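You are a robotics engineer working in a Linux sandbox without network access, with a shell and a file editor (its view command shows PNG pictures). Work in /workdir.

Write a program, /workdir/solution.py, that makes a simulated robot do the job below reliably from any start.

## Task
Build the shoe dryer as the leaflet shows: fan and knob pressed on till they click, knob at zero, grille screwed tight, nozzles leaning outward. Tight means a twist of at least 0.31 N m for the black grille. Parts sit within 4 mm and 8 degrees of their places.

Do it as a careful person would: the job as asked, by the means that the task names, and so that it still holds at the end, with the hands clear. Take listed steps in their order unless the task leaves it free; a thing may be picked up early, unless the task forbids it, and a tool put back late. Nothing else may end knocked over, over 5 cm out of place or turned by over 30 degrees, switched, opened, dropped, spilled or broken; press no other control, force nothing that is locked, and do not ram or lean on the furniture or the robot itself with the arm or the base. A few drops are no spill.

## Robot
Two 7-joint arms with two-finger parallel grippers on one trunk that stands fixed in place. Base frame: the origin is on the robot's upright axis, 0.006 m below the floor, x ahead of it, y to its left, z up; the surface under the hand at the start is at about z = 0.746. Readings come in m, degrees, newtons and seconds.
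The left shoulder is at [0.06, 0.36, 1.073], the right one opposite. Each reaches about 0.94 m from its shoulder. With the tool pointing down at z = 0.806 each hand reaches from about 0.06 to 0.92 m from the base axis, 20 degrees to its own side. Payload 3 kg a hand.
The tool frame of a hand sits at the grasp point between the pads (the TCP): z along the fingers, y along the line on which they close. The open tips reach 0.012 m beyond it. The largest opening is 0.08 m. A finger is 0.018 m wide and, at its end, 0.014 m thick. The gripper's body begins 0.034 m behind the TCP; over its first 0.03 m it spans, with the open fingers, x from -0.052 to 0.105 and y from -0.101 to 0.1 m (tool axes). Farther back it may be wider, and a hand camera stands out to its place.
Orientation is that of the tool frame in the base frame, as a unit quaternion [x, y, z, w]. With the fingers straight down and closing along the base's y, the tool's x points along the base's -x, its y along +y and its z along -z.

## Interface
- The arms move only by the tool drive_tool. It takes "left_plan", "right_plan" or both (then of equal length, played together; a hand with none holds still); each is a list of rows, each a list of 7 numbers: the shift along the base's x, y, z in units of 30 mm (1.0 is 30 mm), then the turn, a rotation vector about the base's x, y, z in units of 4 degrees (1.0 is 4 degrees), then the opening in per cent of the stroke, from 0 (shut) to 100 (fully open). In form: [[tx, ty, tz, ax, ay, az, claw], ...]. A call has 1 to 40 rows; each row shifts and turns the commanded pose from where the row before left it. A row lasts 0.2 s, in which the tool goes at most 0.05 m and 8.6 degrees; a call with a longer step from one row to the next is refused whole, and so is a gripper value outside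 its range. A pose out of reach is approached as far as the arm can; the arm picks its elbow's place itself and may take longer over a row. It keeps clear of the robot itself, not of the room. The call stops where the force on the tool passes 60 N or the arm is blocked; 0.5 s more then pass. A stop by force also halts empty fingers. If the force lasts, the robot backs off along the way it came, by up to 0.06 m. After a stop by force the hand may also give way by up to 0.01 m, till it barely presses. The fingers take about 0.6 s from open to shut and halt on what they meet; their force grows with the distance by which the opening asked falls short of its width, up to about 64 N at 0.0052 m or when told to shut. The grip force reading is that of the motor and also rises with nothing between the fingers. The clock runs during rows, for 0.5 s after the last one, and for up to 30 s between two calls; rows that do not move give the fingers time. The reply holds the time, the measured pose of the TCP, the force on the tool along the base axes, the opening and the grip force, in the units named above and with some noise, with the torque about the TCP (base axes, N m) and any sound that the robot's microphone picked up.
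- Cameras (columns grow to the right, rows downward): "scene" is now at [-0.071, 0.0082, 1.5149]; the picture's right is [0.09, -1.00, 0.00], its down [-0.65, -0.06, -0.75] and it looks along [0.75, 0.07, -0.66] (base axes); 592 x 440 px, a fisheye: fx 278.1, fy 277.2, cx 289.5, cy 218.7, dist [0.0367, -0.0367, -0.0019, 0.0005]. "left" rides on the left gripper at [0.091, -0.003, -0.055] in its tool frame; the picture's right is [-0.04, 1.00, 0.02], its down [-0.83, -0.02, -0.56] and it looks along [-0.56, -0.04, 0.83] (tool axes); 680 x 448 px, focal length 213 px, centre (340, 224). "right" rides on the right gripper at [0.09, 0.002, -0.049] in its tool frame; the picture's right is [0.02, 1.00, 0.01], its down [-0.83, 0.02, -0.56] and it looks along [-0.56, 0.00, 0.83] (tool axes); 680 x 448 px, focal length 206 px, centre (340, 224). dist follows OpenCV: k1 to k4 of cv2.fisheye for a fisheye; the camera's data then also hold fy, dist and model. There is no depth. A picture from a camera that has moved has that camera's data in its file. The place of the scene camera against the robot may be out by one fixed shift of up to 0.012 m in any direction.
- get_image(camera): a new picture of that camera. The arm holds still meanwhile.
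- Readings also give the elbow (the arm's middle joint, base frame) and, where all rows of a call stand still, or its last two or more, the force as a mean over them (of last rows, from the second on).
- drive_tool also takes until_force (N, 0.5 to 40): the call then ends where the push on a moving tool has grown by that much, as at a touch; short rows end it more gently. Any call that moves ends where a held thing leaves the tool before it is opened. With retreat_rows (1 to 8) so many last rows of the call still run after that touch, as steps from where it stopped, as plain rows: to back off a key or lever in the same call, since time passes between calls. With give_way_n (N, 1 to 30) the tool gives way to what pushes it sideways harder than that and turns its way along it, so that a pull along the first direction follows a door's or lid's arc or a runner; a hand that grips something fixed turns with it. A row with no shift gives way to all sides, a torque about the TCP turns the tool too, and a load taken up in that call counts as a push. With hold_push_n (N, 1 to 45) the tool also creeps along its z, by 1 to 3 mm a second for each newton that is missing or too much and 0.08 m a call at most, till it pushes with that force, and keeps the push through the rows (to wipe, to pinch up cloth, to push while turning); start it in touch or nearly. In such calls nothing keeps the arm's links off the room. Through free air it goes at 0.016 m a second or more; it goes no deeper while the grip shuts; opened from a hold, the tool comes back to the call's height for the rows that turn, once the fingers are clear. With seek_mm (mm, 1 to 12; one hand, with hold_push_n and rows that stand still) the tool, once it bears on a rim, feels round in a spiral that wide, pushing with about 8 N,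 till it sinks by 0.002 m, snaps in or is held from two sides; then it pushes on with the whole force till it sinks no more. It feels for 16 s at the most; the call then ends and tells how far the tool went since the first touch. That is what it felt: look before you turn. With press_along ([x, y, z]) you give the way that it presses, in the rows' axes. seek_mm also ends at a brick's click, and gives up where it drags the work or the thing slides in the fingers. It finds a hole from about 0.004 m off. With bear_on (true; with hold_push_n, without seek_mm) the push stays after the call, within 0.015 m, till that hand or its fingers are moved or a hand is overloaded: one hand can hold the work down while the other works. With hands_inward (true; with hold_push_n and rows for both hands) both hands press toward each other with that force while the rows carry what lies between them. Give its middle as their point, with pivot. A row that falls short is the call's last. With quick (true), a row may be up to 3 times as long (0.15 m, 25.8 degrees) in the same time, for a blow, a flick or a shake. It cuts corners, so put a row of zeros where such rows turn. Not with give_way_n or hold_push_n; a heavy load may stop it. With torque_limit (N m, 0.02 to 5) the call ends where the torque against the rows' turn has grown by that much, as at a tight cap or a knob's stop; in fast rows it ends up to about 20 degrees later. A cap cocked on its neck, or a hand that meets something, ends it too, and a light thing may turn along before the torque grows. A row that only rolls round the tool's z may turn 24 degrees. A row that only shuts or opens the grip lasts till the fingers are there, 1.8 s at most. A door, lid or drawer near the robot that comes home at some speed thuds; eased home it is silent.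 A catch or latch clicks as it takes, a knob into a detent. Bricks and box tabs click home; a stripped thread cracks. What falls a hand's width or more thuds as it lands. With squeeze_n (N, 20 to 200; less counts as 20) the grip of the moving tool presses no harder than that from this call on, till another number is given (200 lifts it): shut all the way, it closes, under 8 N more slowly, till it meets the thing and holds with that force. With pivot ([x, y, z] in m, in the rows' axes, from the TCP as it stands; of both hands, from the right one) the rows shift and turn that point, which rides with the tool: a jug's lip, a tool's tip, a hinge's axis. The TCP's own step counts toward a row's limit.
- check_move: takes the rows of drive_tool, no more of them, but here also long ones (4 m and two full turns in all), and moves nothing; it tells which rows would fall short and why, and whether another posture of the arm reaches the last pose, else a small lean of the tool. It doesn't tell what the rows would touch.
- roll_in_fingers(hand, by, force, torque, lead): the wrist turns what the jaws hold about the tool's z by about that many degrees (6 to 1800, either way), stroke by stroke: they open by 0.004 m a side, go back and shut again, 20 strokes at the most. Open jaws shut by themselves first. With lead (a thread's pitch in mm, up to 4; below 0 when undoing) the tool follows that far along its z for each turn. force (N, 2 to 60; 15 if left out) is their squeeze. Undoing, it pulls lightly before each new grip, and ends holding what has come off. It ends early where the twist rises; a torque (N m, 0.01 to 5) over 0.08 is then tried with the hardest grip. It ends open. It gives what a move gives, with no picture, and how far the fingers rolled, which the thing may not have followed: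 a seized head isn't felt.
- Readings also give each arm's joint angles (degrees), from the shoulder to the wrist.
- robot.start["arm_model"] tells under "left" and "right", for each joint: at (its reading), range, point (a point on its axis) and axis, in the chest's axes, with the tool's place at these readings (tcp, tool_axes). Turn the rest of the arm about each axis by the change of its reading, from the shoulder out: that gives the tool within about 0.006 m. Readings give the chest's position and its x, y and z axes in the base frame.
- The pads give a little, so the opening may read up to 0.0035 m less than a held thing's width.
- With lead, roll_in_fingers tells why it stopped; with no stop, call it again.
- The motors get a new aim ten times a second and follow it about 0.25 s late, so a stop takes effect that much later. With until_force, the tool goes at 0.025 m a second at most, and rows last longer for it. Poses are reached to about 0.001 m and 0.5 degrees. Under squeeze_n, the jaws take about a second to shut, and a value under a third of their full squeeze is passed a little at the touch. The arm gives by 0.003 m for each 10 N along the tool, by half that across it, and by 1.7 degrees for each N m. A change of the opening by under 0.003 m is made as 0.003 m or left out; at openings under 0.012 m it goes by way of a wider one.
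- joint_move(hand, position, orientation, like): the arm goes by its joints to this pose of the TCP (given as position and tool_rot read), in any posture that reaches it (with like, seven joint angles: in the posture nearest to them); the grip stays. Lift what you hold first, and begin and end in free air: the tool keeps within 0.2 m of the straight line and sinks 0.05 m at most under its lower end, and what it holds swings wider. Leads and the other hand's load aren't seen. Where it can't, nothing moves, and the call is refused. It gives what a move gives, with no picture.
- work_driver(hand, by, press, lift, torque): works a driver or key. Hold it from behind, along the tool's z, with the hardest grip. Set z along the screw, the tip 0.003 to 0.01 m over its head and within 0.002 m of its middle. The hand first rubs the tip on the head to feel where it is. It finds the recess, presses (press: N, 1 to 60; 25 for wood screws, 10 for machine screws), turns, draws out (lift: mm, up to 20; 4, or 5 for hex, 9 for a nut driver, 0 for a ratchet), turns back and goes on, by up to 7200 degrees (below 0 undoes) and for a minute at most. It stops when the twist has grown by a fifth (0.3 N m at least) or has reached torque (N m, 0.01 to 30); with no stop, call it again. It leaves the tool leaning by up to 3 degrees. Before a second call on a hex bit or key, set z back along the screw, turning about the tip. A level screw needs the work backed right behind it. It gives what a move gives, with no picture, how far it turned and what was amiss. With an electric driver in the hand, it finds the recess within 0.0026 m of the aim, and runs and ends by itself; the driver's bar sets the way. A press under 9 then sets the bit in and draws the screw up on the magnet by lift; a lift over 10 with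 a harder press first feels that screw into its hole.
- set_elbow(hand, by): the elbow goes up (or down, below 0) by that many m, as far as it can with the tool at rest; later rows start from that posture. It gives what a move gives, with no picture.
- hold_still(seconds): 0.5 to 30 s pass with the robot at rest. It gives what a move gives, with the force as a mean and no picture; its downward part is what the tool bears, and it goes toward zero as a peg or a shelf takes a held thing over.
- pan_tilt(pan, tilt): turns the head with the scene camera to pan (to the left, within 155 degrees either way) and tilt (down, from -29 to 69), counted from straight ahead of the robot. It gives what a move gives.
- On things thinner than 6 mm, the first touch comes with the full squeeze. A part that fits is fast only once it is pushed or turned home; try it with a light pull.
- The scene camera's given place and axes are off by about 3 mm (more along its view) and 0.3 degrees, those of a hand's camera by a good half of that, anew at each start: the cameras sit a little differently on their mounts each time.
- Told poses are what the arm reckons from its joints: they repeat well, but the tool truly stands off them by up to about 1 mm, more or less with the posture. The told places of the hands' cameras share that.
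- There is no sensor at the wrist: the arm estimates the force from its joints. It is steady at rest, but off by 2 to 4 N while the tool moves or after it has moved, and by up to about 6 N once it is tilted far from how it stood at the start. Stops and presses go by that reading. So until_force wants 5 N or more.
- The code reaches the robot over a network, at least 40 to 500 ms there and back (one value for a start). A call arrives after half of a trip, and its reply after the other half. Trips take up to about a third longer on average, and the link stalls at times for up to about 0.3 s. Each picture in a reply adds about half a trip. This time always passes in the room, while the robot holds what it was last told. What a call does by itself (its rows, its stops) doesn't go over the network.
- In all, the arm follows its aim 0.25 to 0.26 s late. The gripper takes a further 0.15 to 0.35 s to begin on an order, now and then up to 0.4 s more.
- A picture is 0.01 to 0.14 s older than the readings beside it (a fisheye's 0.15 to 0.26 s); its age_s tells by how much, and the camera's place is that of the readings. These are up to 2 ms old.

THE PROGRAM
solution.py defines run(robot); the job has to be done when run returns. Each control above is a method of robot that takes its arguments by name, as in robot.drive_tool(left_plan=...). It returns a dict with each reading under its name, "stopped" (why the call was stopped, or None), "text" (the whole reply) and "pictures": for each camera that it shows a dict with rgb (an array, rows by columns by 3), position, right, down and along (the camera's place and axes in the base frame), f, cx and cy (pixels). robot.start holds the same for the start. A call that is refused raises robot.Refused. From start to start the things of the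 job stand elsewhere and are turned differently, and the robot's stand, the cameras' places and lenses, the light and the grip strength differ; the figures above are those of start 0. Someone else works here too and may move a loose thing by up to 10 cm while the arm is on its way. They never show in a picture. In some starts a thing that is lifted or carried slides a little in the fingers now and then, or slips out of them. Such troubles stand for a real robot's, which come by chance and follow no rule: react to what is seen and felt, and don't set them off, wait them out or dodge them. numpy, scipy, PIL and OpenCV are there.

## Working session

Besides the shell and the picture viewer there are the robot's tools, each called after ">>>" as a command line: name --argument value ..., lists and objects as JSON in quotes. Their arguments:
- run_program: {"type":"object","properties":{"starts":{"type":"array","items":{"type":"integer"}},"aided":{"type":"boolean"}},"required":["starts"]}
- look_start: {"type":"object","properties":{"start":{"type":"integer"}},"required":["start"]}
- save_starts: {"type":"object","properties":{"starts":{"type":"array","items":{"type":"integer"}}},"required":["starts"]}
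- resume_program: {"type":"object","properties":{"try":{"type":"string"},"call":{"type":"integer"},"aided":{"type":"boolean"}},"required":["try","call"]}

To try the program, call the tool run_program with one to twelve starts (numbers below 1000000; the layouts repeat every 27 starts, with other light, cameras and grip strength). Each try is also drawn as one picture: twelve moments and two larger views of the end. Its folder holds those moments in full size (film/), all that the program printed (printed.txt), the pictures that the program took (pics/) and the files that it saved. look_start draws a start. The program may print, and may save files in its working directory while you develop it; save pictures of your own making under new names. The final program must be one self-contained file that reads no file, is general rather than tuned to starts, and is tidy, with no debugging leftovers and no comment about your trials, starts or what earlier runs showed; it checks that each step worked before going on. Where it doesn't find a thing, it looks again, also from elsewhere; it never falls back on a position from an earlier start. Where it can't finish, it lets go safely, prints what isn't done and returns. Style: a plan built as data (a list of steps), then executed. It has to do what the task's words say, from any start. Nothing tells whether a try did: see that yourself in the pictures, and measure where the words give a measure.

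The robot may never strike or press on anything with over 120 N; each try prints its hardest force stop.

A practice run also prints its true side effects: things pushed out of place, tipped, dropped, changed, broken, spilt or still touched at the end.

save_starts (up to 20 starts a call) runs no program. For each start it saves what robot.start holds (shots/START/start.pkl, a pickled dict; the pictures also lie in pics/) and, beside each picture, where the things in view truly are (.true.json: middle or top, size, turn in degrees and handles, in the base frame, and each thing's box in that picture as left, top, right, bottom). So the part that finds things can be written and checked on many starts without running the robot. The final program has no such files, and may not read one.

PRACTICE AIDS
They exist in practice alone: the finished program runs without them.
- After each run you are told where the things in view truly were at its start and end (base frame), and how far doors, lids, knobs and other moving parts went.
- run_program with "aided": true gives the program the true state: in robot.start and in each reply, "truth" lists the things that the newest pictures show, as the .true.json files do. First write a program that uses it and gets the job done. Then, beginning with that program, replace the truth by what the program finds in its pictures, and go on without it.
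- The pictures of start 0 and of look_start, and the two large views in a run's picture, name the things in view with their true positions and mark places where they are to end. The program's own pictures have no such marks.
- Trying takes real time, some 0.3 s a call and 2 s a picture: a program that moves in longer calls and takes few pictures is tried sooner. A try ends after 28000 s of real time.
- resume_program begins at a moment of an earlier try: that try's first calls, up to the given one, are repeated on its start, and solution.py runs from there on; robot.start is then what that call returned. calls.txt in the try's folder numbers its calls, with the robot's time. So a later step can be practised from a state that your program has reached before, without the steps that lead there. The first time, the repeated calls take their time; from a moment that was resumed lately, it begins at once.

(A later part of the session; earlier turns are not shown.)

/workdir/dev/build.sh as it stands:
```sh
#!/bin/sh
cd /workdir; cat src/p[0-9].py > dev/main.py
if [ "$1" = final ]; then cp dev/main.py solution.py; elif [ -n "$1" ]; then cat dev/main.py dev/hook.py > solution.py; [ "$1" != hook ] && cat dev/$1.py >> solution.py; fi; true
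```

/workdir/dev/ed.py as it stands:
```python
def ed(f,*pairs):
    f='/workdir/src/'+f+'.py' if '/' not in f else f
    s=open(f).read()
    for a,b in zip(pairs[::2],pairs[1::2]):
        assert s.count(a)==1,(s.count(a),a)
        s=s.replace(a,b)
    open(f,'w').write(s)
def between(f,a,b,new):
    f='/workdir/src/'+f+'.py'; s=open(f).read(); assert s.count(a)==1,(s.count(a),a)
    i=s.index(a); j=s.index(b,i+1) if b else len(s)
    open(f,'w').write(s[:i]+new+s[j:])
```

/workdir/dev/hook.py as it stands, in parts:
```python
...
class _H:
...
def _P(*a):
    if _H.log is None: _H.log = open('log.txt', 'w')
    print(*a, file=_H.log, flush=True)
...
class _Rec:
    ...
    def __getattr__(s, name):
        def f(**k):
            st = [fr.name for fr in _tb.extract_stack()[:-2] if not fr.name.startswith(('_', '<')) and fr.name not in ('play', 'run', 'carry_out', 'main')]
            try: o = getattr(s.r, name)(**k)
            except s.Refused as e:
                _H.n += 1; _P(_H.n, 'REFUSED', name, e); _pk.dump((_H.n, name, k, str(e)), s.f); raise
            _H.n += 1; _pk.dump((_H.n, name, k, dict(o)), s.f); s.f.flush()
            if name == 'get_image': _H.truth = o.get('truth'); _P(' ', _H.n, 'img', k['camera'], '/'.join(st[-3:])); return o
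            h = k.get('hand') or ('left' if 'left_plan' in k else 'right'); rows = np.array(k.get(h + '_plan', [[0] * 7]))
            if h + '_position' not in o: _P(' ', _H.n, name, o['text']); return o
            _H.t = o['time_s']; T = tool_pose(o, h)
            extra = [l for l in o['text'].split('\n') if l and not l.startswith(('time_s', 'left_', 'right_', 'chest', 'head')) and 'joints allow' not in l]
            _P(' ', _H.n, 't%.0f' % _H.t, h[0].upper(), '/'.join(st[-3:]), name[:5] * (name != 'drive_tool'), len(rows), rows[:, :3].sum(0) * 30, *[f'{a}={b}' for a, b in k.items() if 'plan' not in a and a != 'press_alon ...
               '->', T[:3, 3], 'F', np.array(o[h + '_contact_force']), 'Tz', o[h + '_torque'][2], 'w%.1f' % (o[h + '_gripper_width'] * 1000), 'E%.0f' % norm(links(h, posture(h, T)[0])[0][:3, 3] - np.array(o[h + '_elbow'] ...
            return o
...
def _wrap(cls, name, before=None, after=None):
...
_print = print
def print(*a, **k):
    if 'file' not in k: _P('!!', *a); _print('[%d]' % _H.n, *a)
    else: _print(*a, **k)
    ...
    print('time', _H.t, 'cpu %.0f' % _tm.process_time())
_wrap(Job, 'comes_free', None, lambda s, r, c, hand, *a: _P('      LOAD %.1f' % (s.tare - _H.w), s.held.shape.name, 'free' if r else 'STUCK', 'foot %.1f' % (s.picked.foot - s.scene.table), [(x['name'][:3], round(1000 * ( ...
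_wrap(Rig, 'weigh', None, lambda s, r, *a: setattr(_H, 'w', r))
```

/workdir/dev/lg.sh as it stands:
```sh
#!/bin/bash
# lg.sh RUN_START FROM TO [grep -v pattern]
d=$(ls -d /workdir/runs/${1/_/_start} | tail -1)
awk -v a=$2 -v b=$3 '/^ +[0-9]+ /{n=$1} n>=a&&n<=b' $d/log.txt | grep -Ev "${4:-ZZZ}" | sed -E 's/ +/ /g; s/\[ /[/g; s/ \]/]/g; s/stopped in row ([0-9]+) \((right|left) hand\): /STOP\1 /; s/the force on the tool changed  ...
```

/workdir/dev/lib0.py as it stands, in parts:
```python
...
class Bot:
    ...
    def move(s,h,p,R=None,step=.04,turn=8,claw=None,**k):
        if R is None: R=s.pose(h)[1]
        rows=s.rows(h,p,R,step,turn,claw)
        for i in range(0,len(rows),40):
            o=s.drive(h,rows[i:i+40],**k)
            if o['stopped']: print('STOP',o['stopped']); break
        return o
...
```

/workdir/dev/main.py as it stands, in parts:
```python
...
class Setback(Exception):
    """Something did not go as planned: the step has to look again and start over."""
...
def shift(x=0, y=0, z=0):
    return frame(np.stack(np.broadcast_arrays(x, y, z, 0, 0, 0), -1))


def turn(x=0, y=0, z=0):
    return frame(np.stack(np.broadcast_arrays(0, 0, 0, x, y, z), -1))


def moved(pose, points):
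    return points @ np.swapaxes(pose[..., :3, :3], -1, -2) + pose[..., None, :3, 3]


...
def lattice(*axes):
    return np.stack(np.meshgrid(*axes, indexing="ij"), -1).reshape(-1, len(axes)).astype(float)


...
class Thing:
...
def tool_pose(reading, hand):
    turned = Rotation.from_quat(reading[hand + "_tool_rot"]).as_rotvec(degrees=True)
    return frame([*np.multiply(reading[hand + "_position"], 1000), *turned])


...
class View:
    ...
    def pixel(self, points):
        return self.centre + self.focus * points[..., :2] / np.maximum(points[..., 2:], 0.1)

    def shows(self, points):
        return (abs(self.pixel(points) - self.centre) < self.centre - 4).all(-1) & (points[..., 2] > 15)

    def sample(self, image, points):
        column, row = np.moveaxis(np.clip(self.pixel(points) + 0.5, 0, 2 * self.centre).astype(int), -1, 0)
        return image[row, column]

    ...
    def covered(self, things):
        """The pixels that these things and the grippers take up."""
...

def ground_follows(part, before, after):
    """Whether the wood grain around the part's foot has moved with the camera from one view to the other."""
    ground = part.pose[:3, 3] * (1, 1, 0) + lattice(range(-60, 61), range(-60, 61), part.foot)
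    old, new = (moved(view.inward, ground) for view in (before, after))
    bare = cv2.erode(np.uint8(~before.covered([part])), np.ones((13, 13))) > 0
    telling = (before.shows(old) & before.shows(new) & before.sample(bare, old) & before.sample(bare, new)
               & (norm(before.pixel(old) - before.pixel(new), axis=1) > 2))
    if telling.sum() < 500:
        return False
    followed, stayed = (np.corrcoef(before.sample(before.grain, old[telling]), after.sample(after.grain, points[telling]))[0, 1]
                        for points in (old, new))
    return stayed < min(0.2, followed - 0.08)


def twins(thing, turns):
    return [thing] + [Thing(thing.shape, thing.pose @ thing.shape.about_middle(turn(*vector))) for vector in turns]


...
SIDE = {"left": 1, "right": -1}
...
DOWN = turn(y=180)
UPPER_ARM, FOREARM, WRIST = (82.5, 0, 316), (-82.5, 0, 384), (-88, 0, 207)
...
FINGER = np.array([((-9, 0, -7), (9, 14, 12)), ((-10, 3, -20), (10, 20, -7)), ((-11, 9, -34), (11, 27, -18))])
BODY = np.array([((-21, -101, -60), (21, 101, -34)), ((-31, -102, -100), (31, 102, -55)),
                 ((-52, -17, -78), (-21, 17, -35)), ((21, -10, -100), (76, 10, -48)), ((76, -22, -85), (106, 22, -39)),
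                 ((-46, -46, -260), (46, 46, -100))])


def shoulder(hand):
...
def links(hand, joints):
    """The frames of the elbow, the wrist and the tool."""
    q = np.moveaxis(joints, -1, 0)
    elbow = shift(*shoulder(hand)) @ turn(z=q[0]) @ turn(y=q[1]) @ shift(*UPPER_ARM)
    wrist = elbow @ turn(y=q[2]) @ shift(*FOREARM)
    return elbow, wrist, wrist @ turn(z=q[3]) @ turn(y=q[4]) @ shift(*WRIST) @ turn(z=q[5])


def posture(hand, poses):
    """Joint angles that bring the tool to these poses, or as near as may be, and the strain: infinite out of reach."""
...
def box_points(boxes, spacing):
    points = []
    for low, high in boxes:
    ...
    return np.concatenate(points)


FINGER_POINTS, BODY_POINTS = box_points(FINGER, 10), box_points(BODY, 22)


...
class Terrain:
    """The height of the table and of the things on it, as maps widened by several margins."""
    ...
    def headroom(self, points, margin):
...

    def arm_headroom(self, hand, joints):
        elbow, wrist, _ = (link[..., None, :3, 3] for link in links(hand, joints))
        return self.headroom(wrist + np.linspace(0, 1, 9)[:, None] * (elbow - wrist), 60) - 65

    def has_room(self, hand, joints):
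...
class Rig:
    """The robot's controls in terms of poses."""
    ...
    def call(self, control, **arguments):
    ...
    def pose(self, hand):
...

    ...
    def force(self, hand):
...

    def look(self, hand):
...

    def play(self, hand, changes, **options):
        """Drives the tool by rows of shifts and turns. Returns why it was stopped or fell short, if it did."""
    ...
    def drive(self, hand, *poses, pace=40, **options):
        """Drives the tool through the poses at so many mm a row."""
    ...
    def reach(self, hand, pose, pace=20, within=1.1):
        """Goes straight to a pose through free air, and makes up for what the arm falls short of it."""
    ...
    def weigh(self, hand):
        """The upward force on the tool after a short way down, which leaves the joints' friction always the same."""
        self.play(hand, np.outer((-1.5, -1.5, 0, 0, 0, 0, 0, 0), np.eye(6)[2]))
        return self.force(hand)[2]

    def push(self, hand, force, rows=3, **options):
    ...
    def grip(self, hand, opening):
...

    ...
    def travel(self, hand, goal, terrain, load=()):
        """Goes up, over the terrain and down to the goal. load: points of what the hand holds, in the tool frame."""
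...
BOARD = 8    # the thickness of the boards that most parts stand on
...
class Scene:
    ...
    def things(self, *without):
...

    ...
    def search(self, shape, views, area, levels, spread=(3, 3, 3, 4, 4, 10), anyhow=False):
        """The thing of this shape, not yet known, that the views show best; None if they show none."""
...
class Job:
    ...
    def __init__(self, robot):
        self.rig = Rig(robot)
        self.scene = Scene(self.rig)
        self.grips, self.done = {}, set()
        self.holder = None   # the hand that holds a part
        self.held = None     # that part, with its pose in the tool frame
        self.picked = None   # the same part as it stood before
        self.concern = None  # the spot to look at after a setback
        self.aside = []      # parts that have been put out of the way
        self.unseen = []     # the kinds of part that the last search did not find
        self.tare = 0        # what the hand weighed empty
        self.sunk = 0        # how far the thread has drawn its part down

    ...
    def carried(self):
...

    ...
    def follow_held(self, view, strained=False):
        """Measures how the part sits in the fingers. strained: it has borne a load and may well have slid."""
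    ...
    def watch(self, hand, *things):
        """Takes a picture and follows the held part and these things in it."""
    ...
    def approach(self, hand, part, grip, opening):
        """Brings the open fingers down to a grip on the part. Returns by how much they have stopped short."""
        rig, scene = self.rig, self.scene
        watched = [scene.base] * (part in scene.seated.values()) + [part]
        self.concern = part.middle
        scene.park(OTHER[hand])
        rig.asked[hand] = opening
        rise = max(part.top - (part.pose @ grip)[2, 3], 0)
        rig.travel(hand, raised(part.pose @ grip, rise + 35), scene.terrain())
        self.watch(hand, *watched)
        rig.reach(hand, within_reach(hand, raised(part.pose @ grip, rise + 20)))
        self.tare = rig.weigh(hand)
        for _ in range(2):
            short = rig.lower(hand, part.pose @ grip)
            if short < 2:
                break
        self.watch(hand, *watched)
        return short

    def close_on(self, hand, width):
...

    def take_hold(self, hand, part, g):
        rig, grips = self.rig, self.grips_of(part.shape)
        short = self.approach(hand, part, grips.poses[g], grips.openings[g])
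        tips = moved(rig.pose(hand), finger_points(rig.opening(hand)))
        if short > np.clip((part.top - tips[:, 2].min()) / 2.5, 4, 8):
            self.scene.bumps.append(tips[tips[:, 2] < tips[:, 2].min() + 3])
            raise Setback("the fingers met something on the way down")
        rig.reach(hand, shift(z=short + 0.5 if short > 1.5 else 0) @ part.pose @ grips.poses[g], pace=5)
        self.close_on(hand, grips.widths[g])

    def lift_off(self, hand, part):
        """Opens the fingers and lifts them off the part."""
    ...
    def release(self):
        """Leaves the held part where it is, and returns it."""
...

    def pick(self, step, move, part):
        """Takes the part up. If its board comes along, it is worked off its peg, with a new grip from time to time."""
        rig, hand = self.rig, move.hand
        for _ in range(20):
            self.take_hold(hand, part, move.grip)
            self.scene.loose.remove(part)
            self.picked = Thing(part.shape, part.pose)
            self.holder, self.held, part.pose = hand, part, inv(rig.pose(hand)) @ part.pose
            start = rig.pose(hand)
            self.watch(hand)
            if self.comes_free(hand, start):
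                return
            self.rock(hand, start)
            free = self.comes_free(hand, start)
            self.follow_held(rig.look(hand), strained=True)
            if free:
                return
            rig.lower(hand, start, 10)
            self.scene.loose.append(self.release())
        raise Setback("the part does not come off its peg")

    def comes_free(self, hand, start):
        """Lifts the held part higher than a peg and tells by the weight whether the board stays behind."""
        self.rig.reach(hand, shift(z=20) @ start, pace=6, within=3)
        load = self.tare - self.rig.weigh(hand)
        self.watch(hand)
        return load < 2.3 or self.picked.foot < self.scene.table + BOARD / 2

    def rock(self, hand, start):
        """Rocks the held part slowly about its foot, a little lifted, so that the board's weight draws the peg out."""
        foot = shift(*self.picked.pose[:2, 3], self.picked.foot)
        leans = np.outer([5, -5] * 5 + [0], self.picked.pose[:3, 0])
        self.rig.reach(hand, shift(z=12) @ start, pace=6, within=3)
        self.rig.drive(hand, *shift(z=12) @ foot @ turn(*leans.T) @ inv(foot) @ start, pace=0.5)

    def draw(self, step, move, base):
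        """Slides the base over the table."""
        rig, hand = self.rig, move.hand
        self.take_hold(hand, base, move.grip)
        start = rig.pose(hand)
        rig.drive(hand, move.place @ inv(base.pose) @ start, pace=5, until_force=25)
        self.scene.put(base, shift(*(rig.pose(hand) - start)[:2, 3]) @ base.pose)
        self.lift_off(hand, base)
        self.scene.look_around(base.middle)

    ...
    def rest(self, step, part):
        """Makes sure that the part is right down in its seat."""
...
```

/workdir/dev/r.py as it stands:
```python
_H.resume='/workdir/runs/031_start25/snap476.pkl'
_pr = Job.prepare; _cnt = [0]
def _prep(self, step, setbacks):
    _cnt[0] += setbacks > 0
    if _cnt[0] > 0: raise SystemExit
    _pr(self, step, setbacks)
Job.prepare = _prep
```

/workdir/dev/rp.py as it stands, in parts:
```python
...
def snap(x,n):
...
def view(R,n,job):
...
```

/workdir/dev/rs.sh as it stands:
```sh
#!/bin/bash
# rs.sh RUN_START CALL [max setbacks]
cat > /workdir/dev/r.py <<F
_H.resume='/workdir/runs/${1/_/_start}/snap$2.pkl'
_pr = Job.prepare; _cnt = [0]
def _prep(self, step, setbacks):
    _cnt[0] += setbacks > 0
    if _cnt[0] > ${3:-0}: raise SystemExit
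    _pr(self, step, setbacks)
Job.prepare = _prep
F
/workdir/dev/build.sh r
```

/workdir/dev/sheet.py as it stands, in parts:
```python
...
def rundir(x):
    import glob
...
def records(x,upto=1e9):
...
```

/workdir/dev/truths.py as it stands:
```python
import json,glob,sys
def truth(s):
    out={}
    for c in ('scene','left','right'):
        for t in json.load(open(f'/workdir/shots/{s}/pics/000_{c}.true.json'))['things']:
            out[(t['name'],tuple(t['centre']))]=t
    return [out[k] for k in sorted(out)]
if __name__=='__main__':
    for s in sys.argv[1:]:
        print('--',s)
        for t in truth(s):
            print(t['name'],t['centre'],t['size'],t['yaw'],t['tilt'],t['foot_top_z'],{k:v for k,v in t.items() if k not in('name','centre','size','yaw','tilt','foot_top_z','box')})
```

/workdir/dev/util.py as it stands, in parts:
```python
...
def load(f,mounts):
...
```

```bash
cd /workdir/dev; grep -h 'leant' ../runs/0*/log.txt | sed -E 's/.*E[0-9]+ //' | cut -c1-130 | sort | uniq -c | sort -rn | head -5; grep -l leant ../runs/0[23]*/log.txt; python3 - <<'E'
from rp import *
R=records('033_25')
for n in (697,698,699):
    o=R[n][2]; print(n,[l for l in o['text'].split('\n') if 'leant' in l],o['left_joint angles'],o['left_elbow'])
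o=R[697][2]; T=tool_pose(o,'left'); print(T, [l[:3,3] for l in links('left',posture('left',T)[0])], posture('left',T))
E
grep ROUTE ../runs/033_start25/log.txt | tail -1; ls ../runs/033_start25/film
```

```text
      9 right hand out of reach, approached as far as the arm can: row 1 (row 1: the arm would meet the other arm; short by 0.01 m and 1.0
      9 right hand out of reach, approached as far as the arm can: row 1 (row 1: the arm would meet the other arm; short by 0.005 m and 0.
      6 right hand out of reach, approached as far as the arm can: row 1 (row 1: the arm would meet the other arm; short by 0.028 m and 6.
      4 right hand out of reach, approached as far as the arm can: row 1, 2, 3 (row 1: the arm would meet the robot's body; short by 0.0 m
      3 left hand out of reach, approached as far as the arm can: row 1 (row 1: the arm would meet the other arm; short by 0.037 m and 4.0
../runs/021_start0/log.txt
../runs/021_start10/log.txt
../runs/021_start13/log.txt
../runs/021_start19/log.txt
../runs/021_start4/log.txt
../runs/021_start9/log.txt
../runs/031_start23/log.txt
../runs/031_start4/log.txt
../runs/033_start25/log.txt
697 [] [-0.1, 47.7, -20.7, 82.5, 18.9, 52.9, 82.6] [0.3459, 0.3891, 1.2291]
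698 ['the left forearm leant on something, up to 55 N'] [-1.2, 50.8, -19.8, 80.9, 20.4, 49.9, 82.1] [0.3529, 0.394, 1.2122]
699 ['the left forearm leant on something, up to 68 N'] [-1.2, 50.7, -19.8, 80.9, 20.3, 49.7, 82.4] [0.353, 0.3941, 1.2131]
[[  0.32  -0.95   0.01 756.5 ]
 [ -0.95  -0.32   0.   559.9 ]
 [ -0.    -0.01  -1.   855.  ]
 [  0.     0.     0.     1.  ]] [array([ 332.33,  438.04, 1235.51]), array([ 670.8 ,  535.04, 1061.47]), array([756.5, 559.9, 855. ])] (array([ 15.99,  45.53,  82.9 ,   0.16,  51.23, -92.66]), array(0.24))
  ROUTE nozzle [753.  568.1 788.4] pick left g55 lean0 insert left g55 lean0
00_0s.png
01_35s.png
02_72s.png
03_131s.png
04_184s.png
05_255s.png
06_419s.png
07_589s.png
08_767s.png
09_903s.png
10_1056s.png
11_1235s.png
```

View /workdir/runs/033_start25/film.png

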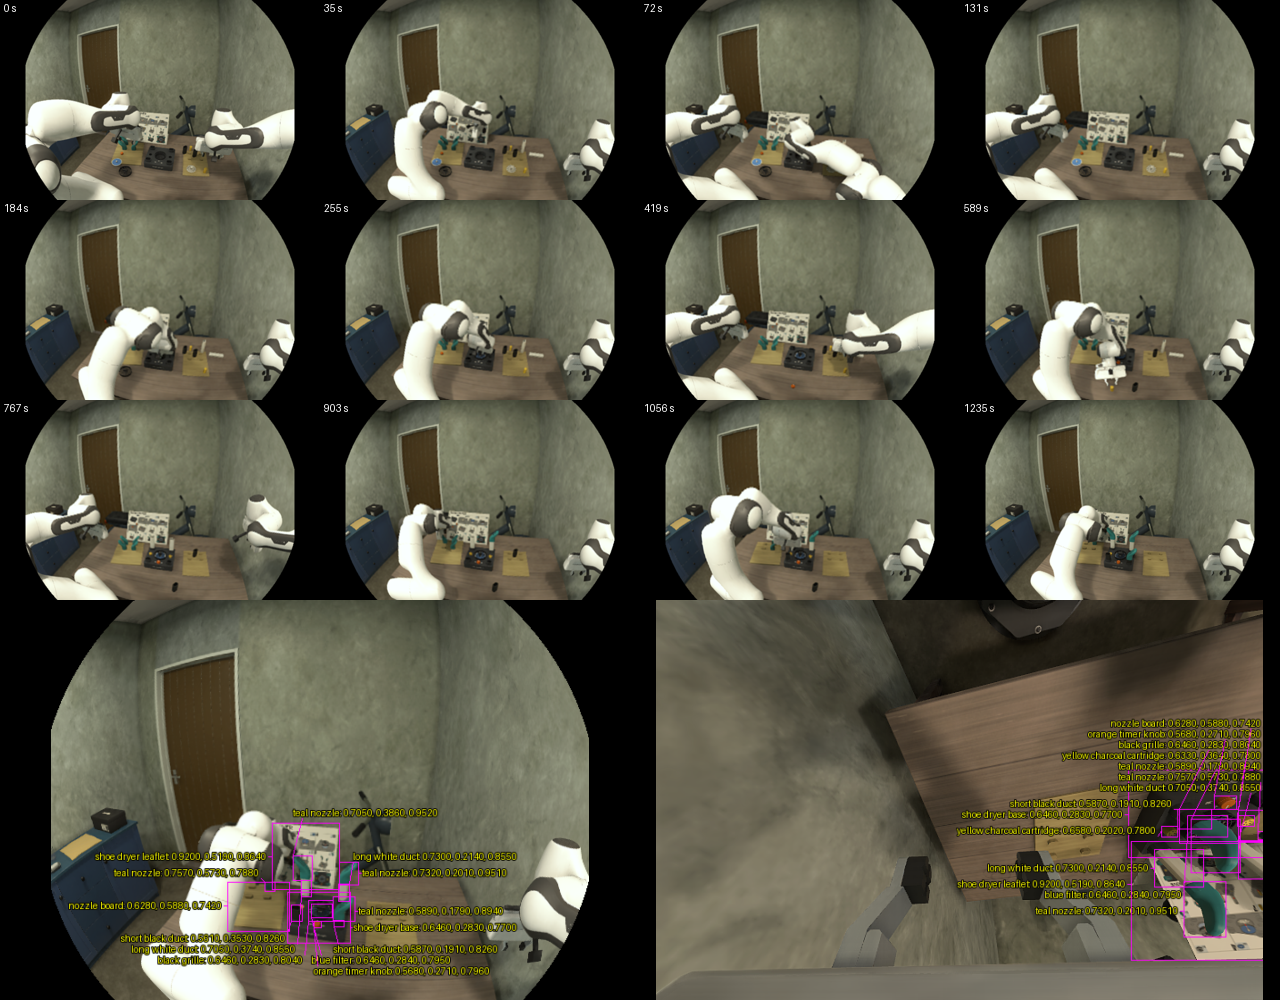

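```bash
cd /workdir/dev; python3 - <<'E'
from rp import *
import re
for x in ('021_0','021_10','021_13','021_19','021_4','031_23','031_4','033_25'):
    d=rundir(x); ns=[int(l.split()[0]) for l in open(d+'/log.txt') if re.search(r'the (left|right) \w+( arm)? leant|on something outside',l) and l.split()[0].isdigit()]
    if not ns: continue
    f=open(d+'/rec.pkl','rb')
    while 1:
        try: n,name,k,o=pickle.load(f)
        except Exception: break
        if n in ns[:6]:
            msg=[l for l in o['text'].split('\n') if 'leant' in l or 'outside' in l][0]; h='left' if 'left_plan' in k or k.get('hand')=='left' else 'right'
            try: job=snap(x,n); th=job.scene.things()
            except Exception as e: print(x,n,msg[:70]); continue
            T=tool_pose(o,h); q=posture(h,T)[0]; e,w,_=links(h,q); F=w@turn(z=q[3])
            best=min(((norm(p[:,:2],axis=1)+np.maximum(abs(p[:,2]+100)-120,0)*2,p,t.shape.name) for t in th for p in [moved(inv(F)@t.pose,t.shape.skin)]),key=lambda a:a[0].min())
            print(x,n,msg[:60],'q3',o[h+'_joint angles'][2],'q5 %.0f'%q[3],best[2],best[1][best[0].argmin()].round())
E
```

```text
021_0 584 the right forearm leant on something, up to 174 N q3 -24.5 q5 10 long duct [413. -41. 158.]
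021_0 585 the right forearm leant on something, up to 159 N q3 -22.8 q5 10 long duct [418. -39. 153.]
021_0 586 the right forearm leant on something, up to 141 N q3 -25.5 q5 8 long duct [413. -25. 158.]
021_0 587 the right forearm leant on something, up to 120 N q3 -25.9 q5 7 long duct [413. -16. 158.]
021_0 588 the right forearm leant on something, up to 110 N q3 -26.1 q5 7 long duct [406. -10. 163.]
021_0 589 the right forearm leant on something, up to 81 N q3 -26.3 q5 7 long duct [405.  -8. 164.]
021_10 438 the right wrist leant on something, up to 7 N q3 10.2 q5 -2 base [283.  63.  71.]
021_13 801 the right forearm leant on something, up to 23 N q3 105.5 q5 6 nozzle [275. 108.  -0.]
021_19 921 the right forearm leant on something, up to 23 N q3 98.6 q5 1 nozzle [260. 125.  63.]
021_19 922 the right forearm leant on something, up to 17 N q3 98.6 q5 1 nozzle [259. 124.  63.]
021_19 924 the right forearm leant on something, up to 16 N q3 98.6 q5 1 nozzle [259. 124.  63.]
021_19 925 the right forearm leant on something, up to 16 N q3 98.6 q5 1 nozzle [259. 124.  63.]
021_19 926 the left wrist leant on something, up to 16 N q3 98.6 q5 1 nozzle [259. 124.  63.]
021_19 927 the left wrist leant on something, up to 16 N q3 98.6 q5 1 nozzle [259. 124.  63.]
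021_4 589 the left forearm leant on something, up to 12 N q3 -0.7 q5 53 nozzle [ 22. -90. -33.]
021_4 590 the left forearm leant on something, up to 21 N q3 -0.4 q5 52 nozzle [ 22. -90. -36.]
021_4 591 the left forearm leant on something, up to 40 N q3 -0.3 q5 52 nozzle [ 22. -90. -37.]
021_4 592 the left forearm leant on something, up to 63 N q3 0.1 q5 53 nozzle [ 22. -93. -36.]
021_4 593 the left forearm leant on something, up to 73 N q3 0.1 q5 53 nozzle [ 21. -96. -36.]
021_4 594 the left forearm leant on something, up to 30 N q3 -0.7 q5 54 nozzle [ 20. -99. -36.]
031_23 652 the left forearm leant on something, up to 69 N q3 -29.3 q5 -1 nozzle [ 43. -72.  25.]
031_23 653 the left forearm leant on something, up to 71 N q3 -29.3 q5 -1 nozzle [ 52. -74.  29.]
031_4 785 the right forearm leant on something, up to 69 N q3 5.6 q5 0 nozzle [ 30. 109.  20.]
031_4 786 the right forearm leant on something, up to 63 N q3 5.7 q5 0 nozzle [ 28. 111.  20.]
031_4 788 the right forearm leant on something, up to 7 N q3 6.5 q5 0 nozzle [110. 117.  47.]
031_4 811 the right forearm leant on something, up to 20 N q3 -15.7 q5 -1 nozzle [ 48. 102.  20.]
031_4 812 the right forearm leant on something, up to 40 N q3 -15.4 q5 -1 nozzle [ 48. 101.  19.]
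031_4 813 the right forearm leant on something, up to 56 N q3 -15.5 q5 -1 nozzle [ 47. 102.  19.]
033_25 698 the left forearm leant on something, up to 55 N q3 -19.8 q5 -0 nozzle [  35. -120.   19.]
033_25 699 the left forearm leant on something, up to 68 N q3 -19.8 q5 -0 nozzle [  37. -121.   19.]
```

```bash
cd /workdir/dev; cat > x3.py <<'E'

def run(robot):
    rig = Rig(_Rec(robot)); h='left'; rig.asked[h]=80
    T=Terrain([],800)
    def mv(dz,n=4,still=6):
        rig.play(h, np.outer([dz/n]*n+[0]*still, np.eye(6)[2])); return round(float(rig.force(h)[2]),1)
    for P in (shift(640,600,1000)@DOWN, shift(800,300,1000)@turn(z=80)@DOWN):
        rig.travel(h,P,T)
        _print('updown', [(mv(-20),mv(20)) for _ in range(7)])
        _print('still', [mv(0,1) for _ in range(5)])
        _print('small', [(mv(-3,2),mv(3,2)) for _ in range(6)])
        _print('slow', [(mv(-20,30),mv(20,30)) for _ in range(4)])
        o=[]
        for _ in range(4): rig.grip(h,20); o.append(mv(0,1)); rig.grip(h,60); o.append(mv(0,1))
        _print('grip',o)
E
./build.sh x3
```

```text
(no output)
```

>>> run_program --starts '[25]' --aided true

```text
start 25: the program ran to its end; ended at 355 s after 118 calls; force stops 0; side effects: none; picture: runs/034_start25/film.png
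truly, at the start (base frame, m): shoe dryer base middle [0.646, 0.284, 0.77], turned -81.0 degrees; short black duct middle [0.779, 0.012, 0.777], turned -50.0 degrees; teal nozzle middle [0.711, 0.676, 0.789], turned 111.0 degrees; short black duct middle [0.794, 0.106, 0.777], turned 137.0 degrees; teal nozzle middle [0.644, 0.651, 0.789], turned 111.0 degrees; long white duct middle [0.851, -0.05, 0.805], turned -173.0 degrees; teal nozzle middle [0.752, 0.568, 0.789], turned -69.0 degrees; long white duct middle [0.832, -0.186, 0.744], turned -179.0 degrees; teal nozzle middle [0.684, 0.542, 0.789], turned -69.0 degrees; yellow charcoal cartridge middle [0.856, 0.06, 0.755], turned 69.0 degrees; yellow charcoal cartridge middle [0.612, -0.091, 0.762], turned -80.0 degrees; blue filter middle [0.473, 0.607, 0.747], turned -110.0 degrees; white fan wheel middle [0.622, 0.017, 0.752], turned -80.0 degrees; black grille middle [0.42, 0.489, 0.747], turned -80.0 degrees; orange timer knob middle [0.579, 0.622, 0.748], turned 63.0 degrees; duct board middle [0.704, -0.008, 0.741], turned -80.0 degrees
truly, at the end (base frame, m): shoe dryer base middle [0.646, 0.284, 0.77], turned -81.0 degrees; short black duct middle [0.779, 0.012, 0.777], turned -50.0 degrees; teal nozzle middle [0.711, 0.676, 0.789], turned 111.0 degrees; short black duct middle [0.794, 0.106, 0.777], turned 137.0 degrees; teal nozzle middle [0.644, 0.651, 0.789], turned 111.0 degrees; long white duct middle [0.851, -0.05, 0.805], turned -173.0 degrees; teal nozzle middle [0.752, 0.568, 0.789], turned -69.0 degrees; long white duct middle [0.832, -0.186, 0.744], turned -179.0 degrees; teal nozzle middle [0.684, 0.542, 0.789], turned -69.0 degrees; yellow charcoal cartridge middle [0.856, 0.06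, 0.755], turned 69.0 degrees; yellow charcoal cartridge middle [0.612, -0.091, 0.762], turned -80.0 degrees; blue filter middle [0.473, 0.607, 0.747], turned -110.0 degrees; white fan wheel middle [0.622, 0.017, 0.752], turned -80.0 degrees; black grille middle [0.42, 0.489, 0.747], turned -80.0 degrees; orange timer knob middle [0.579, 0.622, 0.748], turned 63.0 degrees; shoe dryer leaflet middle [0.92, 0.519, 0.864], turned -80.0 degrees
updown [(0.1, -1.4), (0.3, -0.5), (0.7, -1.4), (0.5, -0.2), (0.2, 0.1), (0.3, 0.7), (0.0, -1.5)]
still [-1.6, -1.5, -1.4, -1.5, -1.5]
small [(-1.0, -1.3), (-0.9, -1.1), (-1.4, -2.4), (-1.8, -1.7), (-1.2, -1.8), (-0.5, -1.1)]
slow [(-0.2, -0.6), (-0.4, -2.1), (0.5, 0.4), (-0.6, -1.0)]
grip [-1.7, -1.7, -1.7, -1.6, -1.7, -1.7, -1.7, -1.6]
updown [(0.7, -2.2), (-0.2, -1.6), (-0.7, -0.9), (-1.7, -1.6), (0.1, -0.6), (-1.1, -0.4), (-0.1, 0.8)]
still [0.9, 0.9, 0.8, 0.9, 0.8]
small [(-0.1, -0.6), (-0.3, -0.3), (0.3, 0.3), (-0.2, -0.9), (-0.5, -0.1), (-0.5, -1.0)]
slow [(-0.4, -1.6), (-0.7, -0.9), (-0.9, -1.6), (0.6, -1.3)]
grip [-1.3, -1.3, -1.5, -1.4, -1.4, -1.5, -1.5, -1.6]
```

```bash
cd /workdir/dev; python3 - <<'E'
from ed import *
between('p4','    def pick(self, step, move, part):','    def draw(self','''    def pick(self, step, move, part):
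        rig, hand = self.rig, move.hand
        self.take_hold(hand, part, move.grip)
        self.scene.loose.remove(part)
        self.picked = Thing(part.shape, part.pose)
        self.holder, self.held, part.pose = hand, part, inv(rig.pose(hand)) @ part.pose
        start = rig.pose(hand)
        if not self.lifts_alone(hand):
            self.work_off(hand, start)

    def lifts_alone(self, hand):
        """Lifts the held part by more than a peg's height. The weight and the wood grain tell if its board comes along."""
        rig, before = self.rig, self.watch(hand)
        rig.reach(hand, shift(z=17) @ rig.pose(hand), pace=6, within=3)
        load, stays = (rig.idle[hand] - rig.weigh(hand))[2], ground_stays(self.picked, before, self.watch(hand))
        return load < 1.7 + 5 * stays or abs(self.picked.pose[2, 2]) < 0.9 or self.picked.foot < self.scene.table + BOARD / 2

    def work_off(self, hand, start):
        """Rocks a part that sits tight on its peg slowly about its foot, so that the board's weight draws the peg out."""
        rig, foot = self.rig, shift(*self.picked.pose[:2, 3], self.picked.foot)
        leans = turn(*np.outer(self.picked.pose[:3, 0], [5, -5] * 5 + [0]))
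        for _ in range(4):
            rig.reach(hand, shift(z=13) @ start, pace=6, within=3)
            rig.drive(hand, *shift(z=13) @ foot @ leans @ inv(foot) @ start, pace=0.5)
            alone = self.lifts_alone(hand)
            self.follow_held(rig.look(hand), strained=True)
            if alone and self.carried.foot > self.picked.foot + 18:
                return
            if self.carried.foot < self.picked.foot + 23:
                break
        rig.drive(hand, start, pace=3, until_force=10)
        self.release()
        raise Setback("the part is not yet off its peg")

''')
ed('p4','''        """The upward force on the tool after a short way down, which leaves the joints' friction always the same."""
        self.play(hand, np.outer((-1.5, -1.5, 0, 0, 0, 0, 0, 0), np.eye(6)[2]))
        return self.force(hand)[2]
''','''        """The mean force on the tool at rest."""
        self.call("hold_still", seconds=1)
        return self.force(hand)
''','''rise + 20)))
        self.tare = rig.weigh(hand)
''','''rise + 18)))
''','''        self.tare = 0        # what the hand weighed empty
''','','''        self.close_on(hand, grips.widths[g])

    def lift_off''','''        if short < 1.5:
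            rig.idle[hand] = rig.weigh(hand)
        self.close_on(hand, grips.widths[g])

    def lift_off''')
between('p2','def ground_follows','def twins','''def ground_stays(part, before, after):
    """From 0 to 1, how clearly the wood grain around the part's foot is in the same place in both views."""
    ground = part.pose[:3, 3] * (1, 1, 0) + lattice(range(-60, 61), range(-60, 61), part.foot)
    old, new = (moved(view.inward, ground) for view in (before, after))
    bare = cv2.erode(np.uint8(~before.covered([part])), np.ones((13, 13))) > 0
    telling = (before.shows(old) & before.shows(new) & before.sample(bare, old) & before.sample(bare, new)
               & (norm(before.pixel(old) - before.pixel(new), axis=1) > 2))
    if telling.sum() < 500:
        return 0
    return max(0, np.corrcoef(before.sample(before.grain, old[telling]), after.sample(after.grain, new[telling]))[0, 1])


''')
ed('p3','''        elbow, wrist, _ = (link[..., None, :3, 3] for link in links(hand, joints))
        return self.headroom(wrist + np.linspace(0, 1, 9)[:, None] * (elbow - wrist), 60) - 65
''','''        wrist = links(hand, joints)[1]
        plate = moved(wrist @ turn(z=joints[..., 3]), PLATE_POINTS * (1, -SIDE[hand], 1))
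        return np.minimum(self.headroom(moved(wrist, -np.linspace(0, FOREARM, 9)), 60) - 65, self.headroom(plate, 24) - 12)
''','''FINGER_POINTS, BODY_POINTS = box_points(FINGER, 10), box_points(BODY, 22)
''','''FINGER_POINTS, BODY_POINTS, PLATE_POINTS = box_points(FINGER, 10), box_points(BODY, 22), box_points(PLATE, 45)
''','''                 ((-46, -46, -260), (46, 46, -100))])
''','''                 ((-46, -46, -260), (46, 46, -100))])
PLATE = np.array([((-45, 60, -180), (45, 120, 40))])  # the forearm's inner side, in the frame of joint 5
''')
s=open('hook.py').read(); s=s[:s.index("_wrap(Job, 'comes_free'")]+'''_gs = ground_stays
def ground_stays(*a):
    _H.gs = _gs(*a); return _H.gs
_wrap(Job, 'lifts_alone', None, lambda s, r, c, hand, *a: _P('      LOAD %.1f stays %.2f' % (s.rig.idle[hand][2] - _H.w[2], _H.gs), s.held.shape.name, 'free' if r else 'STUCK', 'foot %.1f' % (s.picked.foot - s.scene.table), [(x['name'][:3], round(1000 * (x['foot_top_z'][1] - x['foot_top_z'][0]))) for x in _H.truth or [] if 'board' in x['name']]))
_wrap(Rig, 'weigh', None, lambda s, r, *a: setattr(_H, 'w', r))
'''
s=s.replace("            h = k.get('hand') or","            if name == 'hold_still': return o\n            h = k.get('hand') or")
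open('hook.py','w').write(s)
E
./build.sh; cat t5.py; W=150 ./lg.sh 031_4 776 790 'img'
```

```text
from util import *
class R: 
    class Refused(Exception): pass
def scene_of(s):
    R.start=L(f'../shots/{s}/start.pkl'); j=Job(R); sc=j.scene; T=truth(s)
    B=[t for t in T if 'base' in t['name']][0]; k=B['size'][0]/.24; sc.shapes={n:Shape(n,k) for n in KINDS}
    for t in T:
        n=[n for n in KINDS if tname(n) in t['name']]
        if not n: continue
        sh=sc.shapes[n[0]]; r=turn(z=t['yaw'])
        if t['tilt']>45: r=r@(turn(z=180)@turn(y=-131) if n[0]=='nozzle' else turn(x=90)@turn(z=90*('duct' in n[0] and t['centre'][2]-B['foot_top_z'][0]>.016)))
        th=Thing(sh,shift(*np.array(t['centre'])*1000)@r@shift(*-sh.middle))
        if n[0]=='base': sc.base=th; th.pose[2,3]=sc.table=B['foot_top_z'][0]*1000; sc.home=max(th.pose@turn(z=(0,90,180,270)),key=lambda p:p[0,0])
        else: sc.loose.append(th)
    return j
def go(s):
    j=scene_of(s); sc=j.scene; o=f'{s} {sc.home[:2,3].round()}:'; t0=time.time()
    for st in PLAN:
        o+=' | '+st.kind[:3]
        try:
            for k in range(8):
                part,moves=j.route(st)
                if part.shape.name!=st.kind: o+=' <'+part.shape.name[:4]+'>'
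                for m in moves: o+=' %s%s%.0f'%(m.action[0],m.hand[0].upper(),angle((m.place@j.grips[part.shape.name].poses[m.grip])[:3,2],DOWN[:3,2]))
                sc.put(part,m.place)
                if m.action=='insert': sc.seated[st.name]=part; sc.loose.remove(part); break
            else: o+=' FAIL loop'
        except Setback as e: o+=' FAIL '+str(e)[-9:]
    import re
    return re.sub(r' \| \w+ p.(\d|1\d|20) i.(\d|1\d|20)\b','',o)+' %.0fs'%(time.time()-t0)
if __name__=='__main__':
    from multiprocessing import Pool
    for r in Pool(2).imap(go,list(map(int,sys.argv[1:]))): print(r,flush=True)
 776 t1098 R insert/lower/drive 7 [0.1 -0.1 -33.2] until_force=6 -> [657.1 22. 851.5] F [-0.7 2.2 0.7] Tz -0.09 w36.4 E23 STOP7 force
 short 6.5
 777 t1099 R release/lift_off/grip 1 [0. 0. 0.] -> [657.1 22. 851.5] F [-0.4 2.3 0.2] Tz -0.09 w46.3 E23
 778 t1101 R release/lift_off/drive 5 [0. 0. 51.6] -> [656.6 22. 903.6] F [-0.5 -0.2 0.6] Tz -0.18 w46.3 E21
 follow base 0.64 [-0.4 0.1 -0.1 -0. 0. 0.] err [-0.7 -0.1 1.8] yaw -0 tilt 0.0/0 
 follow short duct 0.47 [0.1 0.1 -0.2 0.1 0.1 0.1] err [-0.2 -0.3 -0.1] yaw -0 tilt 0.2/0 
 gauge -0.3
== STEP second short duct 0 call 779 t 1100.8 cpu 98
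 ROUTE short duct [823.6 -320.9 780.2] pick right g22 lean0 insert right g22 lean0
 780 t1104 R approach/travel/drive 8 [102.7 -147.1 110.2] -> [759.5 -124.9 1013.5] F [-0.2 1.8 1.] Tz 0.09 w36.4 E3
 781 t1107 R approach/travel/drive 11 [63.9 -195.9 -157.] -> [823.9 -321.2 857.] F [-0.5 0. 3.6] Tz -0.16 w36.4 E12
 782 t1108 R travel/reach/drive 1 [-0.1 0.1 -3.] -> [823.4 -320.9 853.3] F [0.3 0.3 2.1] Tz 0.12 w36.4 E13
 follow short duct 0.59 [-0.1 -0.1 -0. -0. 0.1 -2.1] err [-0.5 -0.1 0.2] yaw 0 tilt 0.1/0 
 784 t1109 R approach/reach/drive 1 [0.1 -0.1 -17.] -> [823.2 -320.7 836.5] F [-1.6 1.2 1.7] Tz 0.0 w36.4 E12
 785 t1111 R approach/lower/drive 8 [0.1 -0.1 -35.3] until_force=6 -> [833.1 -323.8 835.1] F [-0.9 -0.1 0.9] Tz -0.16 w36.4 E11 the right forearm lean
 short 33.8
 786 t1113 R approach/lower/drive 8 [-9.6 2.7 -33.8] until_force=6 -> [836.5 -325.2 835.6] F [-0.3 1.1 1.] Tz -0.05 w36.4 E12 the right forearm leant 
 short 34.3
 follow short duct 0.5 [0.1 -0.1 -0. 0. -0. -0.7] err [-0.4 -0.2 0.2] yaw -0 tilt 0.0/0 
!! second short duct: the fingers met something on the way down
== STEP second short duct 1 call 787 t 1112.7 cpu 98
 788 t1114 R fly/travel/drive 4 [-0. -0. 86.7] -> [835.9 -325.4 920.4] F [-1. 2.8 0.7] Tz 0.1 w36.4 E12 the right forearm leant on something, up to 7 
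 789 t1116 R fly/travel/drive 3 [-54.3 -30. 50.2] -> [781.4 -354.1 970.4] F [-2.3 1.5 2.1] Tz -0.01 w36.4 E13 hardest press of base, trunk or arm so f
 790 t1118 R fly/travel/drive 4 [-91.6 -25.9 95.] -> [691.1 -379.7 1065.7] F [0.5 0.7 0.9] Tz -0.21 w36.4 E7 hardest press of base, trunk or arm so fa
```

```bash
cd /workdir/dev; grep -c PLATE ../src/p3.py; grep -c lifts_alone ../src/p4.py; timeout 570 python3 t5.py $(seq 0 26) 2>&1 | cut -c1-330
```

```text
3
3
0 [605. 126.]: | car <long> pR0 sR0 pR0 iR0 21s
1 [712.  96.]: | kno <nozz> pL0 sL0 pL0 iL0 | lon pL35 iL35 | noz pL48 iL48 28s
2 [743.  20.]: | fan <base> dR0 pR0 iR0 | kno <nozz> pL0 sL0 pL0 iL0 | car <long> pR0 sR0 pR0 iR0 | lon <base> dR0 <nozz> pL41 sL41 pL0 iL0 | noz pL66 sL66 pR0 iR0 42s
3 [670. 129.]: | lon <nozz> pL5 sL5 pL25 iL25 12s
4 [749. -88.]: | fan <base> dR0 pR0 iR0 | kno <nozz> pL0 sL0 pL20 iL20 | car pR20 hL77 iL10 | lon <nozz> pL55 sL55 pR10 iR10 | noz pR30 iR30 | noz pL39 sL39 pL0 iL0 | noz pL46 iL46 41s
5 [736.  21.]: | fan <base> dL0 pR0 iR0 | gri pR40 iR40 | kno pL30 sL30 pL0 iL0 | car <long> pR10 sR10 pR40 sR40 pL0 iL0 | lon pR25 iR25 | noz pL30 iL30 | sho pR50 iR50 | sho pR40 hL89 iL5 | noz pL25 iL25 42s
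6 [735. 123.]: | lon <nozz> pL41 sL41 pL20 iL20 | noz pL37 iL37 23s
7 [720. 126.]: | car pR0 sR0 pL0 iL0 | car <long> pR5 sR5 <shor> pR0 sR0 pR35 sR35 pR30 hL64 iL0 | lon pR30 iR30 | noz pL35 iL35 39s
8 [688.   2.]: | gri pL30 iL30 | car pR20 sR70 pL0 iL0 | noz pL25 iL25 | sho pR45 iR45 19s
9 [632. 213.]: | sho pR40 iR50 | noz pL1 hR91 iR5 17s
10 [702.  73.]: 11s
11 [634.   4.]: | kno pL30 sL30 pR10 iR10 | car pR50 sR50 pR0 iR0 24s
12 [631.  68.]: | sho pR45 hL79 iL0 21s
13 [635.  95.]: | sho pR15 sR15 pL10 iL10 | sho pR15 hL38 iL0 30s
14 [660. 110.]: | car <long> pR0 sR0 pR0 iR0 | noz pL4 hR55 iR0 31s
15 [675.  61.]: | gri pL25 iL25 | kno <nozz> pL0 sL0 pL0 iL0 17s
16 [674. 245.]: | gri <base> dR0 pL20 iL20 | kno pL20 sL20 pR0 iR0 | lon pR25 iR25 17s
17 [700.  27.]: | car pR60 sR60 pR0 iR0 | lon pR25 iR25 | noz pL30 iL30 | sho pR25 iR25 | sho pR15 sR75 pR0 iR0 29s
18 [617. 132.]: | sho pR25 hL37 iL10 23s
19 [681. 140.]: | kno pL30 sL30 pR0 iR0 15s
20 [705.  91.]: | gri <base> dR0 pL25 iL25 | car <long> pR5 sR5 <base> dR0 FAIL  its seat 31s
21 [648.  20.]: | kno pL30 sL30 pR0 iR0 | lon pR15 sR75 pR0 iR0 | noz pL40 iL40 25s
22 [726.  34.]: | fan <base> dL0 pR0 iR0 | kno <nozz> pL5 sL5 pL0 iL0 | lon pR30 iR30 | sho pR35 sR35 pL0 iL0 29s
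23 [659. 297.]: | kno <nozz> pL0 sL0 pL0 iL0 | car <long> pR15 sR15 pR5 sR5 pR20 hL74 iL0 | lon pR40 sR50 pL5 iL5 | lon pR25 hL81 iL0 62s
24 [665. 306.]: | car pR30 sR30 pL10 iL10 | lon <base> dL0 pL0 sL0 pL10 iL10 | lon pR40 sR50 pL5 iL5 | sho pR25 iR25 | noz pL36 iL36 50s
25 [646. 284.]: | kno pL30 sL30 pR10 iR10 | car <shor> pL10 sL10 <shor> pL20 sL20 pL30 sL30 pR10 iR10 | lon pL40 iL40 | lon pR15 hL31 iL0 49s
26 [687.  -1.]: | noz pL30 iL30 10s
```

```bash
cd /workdir/dev; cat t7.py; python3 - <<'E'
from util import *
for t in truth(20):
    if t['centre'][1]<0.1: print(t['name'],t['centre'],t['yaw'],t['tilt'])
E
```

```text
"""t7.py START: explains the first routing failure"""
from t5 import *
np.set_printoptions(precision=1)
def why(j,P,t,g,hands=HANDS):
    for h in hands:
        T=(np.reshape(P,(-1,1,4,4))@g.poses).reshape(-1,4,4); op=np.tile(g.openings,len(T)//len(g.poses)); a=from_above(h,T); q,c=posture(h,T); r=a&(c<np.inf)
        f=t.headroom(moved(T,finger_points(op)),2)>.5; b=t.headroom(moved(T,BODY_POINTS),6)>3; arm=t.arm_headroom(h,q)>0; w=t.has_room(h,q)
        print('    ',h,'above',a.sum(),'clear',(a&f&b).sum(),'reach',r.sum(),'fing',(r&f).sum(),'body',(r&b).sum(),'both',(r&f&b).sum(),'arm',(r&f&b&arm).sum(),'wall',(r&f&b&arm&w).sum())
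ims=[]
for s in map(int,sys.argv[1:]):
    j=scene_of(s); sc=j.scene
    try:
        for st in PLAN:
            for k in range(8):
                part,moves=j.route(st); m=moves[-1]; sc.put(part,m.place)
                if m.action=='insert': sc.seated[st.name]=part; sc.loose.remove(part); break
    except Setback:
        print(s,st.name,sc.base.middle); g=j.grips_of(sc.shapes[st.kind]); print('  seat'); why(j,sc.seat(st,st.turns),sc.terrain(),g)
        for p in sc.loose:
            if p.shape.name==st.kind: print('  ',p.middle,np.degrees(np.arctan2(p.pose[1,0],p.pose[0,0])).round(),j.pick_costs([p]).min()); why(j,p.pose,sc.terrain(p,level=p.foot),g)
        m=sc.terrain().maps[2]; m=np.clip((m-sc.table)*.8+(m>sc.table+1)*60,0,255).astype(np.uint8)
        ims.append(m[150:520,180:820][::-1,::-1].copy())
if ims: sheet(ims,2,'a')
duct board [0.713, -0.189, 0.76] -90.0 0
long white duct [0.836, -0.165, 0.827] -132.0 0
long white duct [0.848, -0.268, 0.827] -75.0 0
shoe dryer base [0.705, 0.091, 0.791] -90.0 0
short black duct [0.72, -0.147, 0.798] 95.0 0
short black duct [0.764, -0.272, 0.798] 19.0 0
white fan wheel [0.634, -0.148, 0.771] -90.0 0
yellow charcoal cartridge [0.603, -0.258, 0.783] -90.0 0
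yellow charcoal cartridge [0.91, -0.077, 0.775] 8.0 0
```

```bash
cd /workdir/dev; ./rs.sh 031_1 $(grep '== STEP second low' ../runs/031_start1/log.txt | head -1 | awk '{print $8}') 6; head -1 r.py
```

```text
_H.resume='/workdir/runs/031_start1/snap638.pkl'
```

>>> resume_program --try "031_start1" --call 638 --aided true

```text
start 1: the program ran to its end; ended at 1626 s after 276 calls; force stops 0; side effects: none; picture: runs/035_start1/film.png
truly, at the start (base frame, m): shoe dryer base middle [0.712, 0.096, 0.776], turned -96.0 degrees; short black duct middle [0.751, -0.176, 0.783], turned 138.0 degrees; teal nozzle middle [0.893, 0.447, 0.795], turned 79.0 degrees; short black duct middle [0.726, -0.101, 0.783], turned 34.0 degrees; teal nozzle middle [0.824, 0.502, 0.794], turned 38.0 degrees; long white duct middle [0.806, -0.097, 0.811], turned -168.0 degrees; teal nozzle middle [0.845, 0.313, 0.794], turned 151.0 degrees; long white duct middle [0.76, -0.309, 0.803], turned 166.0 degrees; teal nozzle middle [0.754, 0.371, 0.794], turned 102.0 degrees; yellow charcoal cartridge middle [0.84, -0.288, 0.762], turned -135.0 degrees; yellow charcoal cartridge middle [0.587, -0.238, 0.769], turned -96.0 degrees; blue filter middle [0.634, 0.498, 0.754], turned 166.0 degrees; white fan wheel middle [0.625, -0.139, 0.758], turned -96.0 degrees; black grille middle [0.614, 0.368, 0.762], turned -109.0 degrees; orange timer knob middle [0.723, 0.437, 0.755], turned 87.0 degrees; duct board middle [0.695, -0.184, 0.748], turned -96.0 degrees
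truly, at the end (base frame, m): shoe dryer base middle [0.712, 0.096, 0.776], turned -96.0 degrees; short black duct middle [0.65, 0.182, 0.831], turned 84.0 degrees; teal nozzle middle [0.651, 0.194, 0.897], turned 83.0 degrees; short black duct middle [0.634, 0.024, 0.831], turned 85.0 degrees; teal nozzle middle [0.773, -0.003, 0.953], turned -95.0 degrees; long white duct middle [0.79, 0.169, 0.859], turned 85.0 degrees; teal nozzle middle [0.792, 0.181, 0.953], turned 84.0 degrees; long white duct middle [0.774, 0.01, 0.859], turned -95.0 degrees; teal nozzle middle [0.633, 0.011, 0.897], turned -95.0 degrees; yellow charcoal cartridge middle [0.704, 0.017, 0.786], turned -38.0 degrees; yellow charcoal cartridge middle [0.72, 0.175, 0.786], turned -119.0 degrees; blue filter middle [0.713, 0.096, 0.801], turned 143.0 degrees; black grille middle [0.712, 0.096, 0.81], turned 94.0 degrees; orange timer knob middle [0.636, 0.104, 0.802], turned -93.0 degrees
[668] second low nozzle: the part is not yet off its peg
[752] second low nozzle: the part is not yet off its peg
[783] second low nozzle: the fingers did not close on the part
[914] The shoe dryer is built.
[914] time 1625.7 cpu 29
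```

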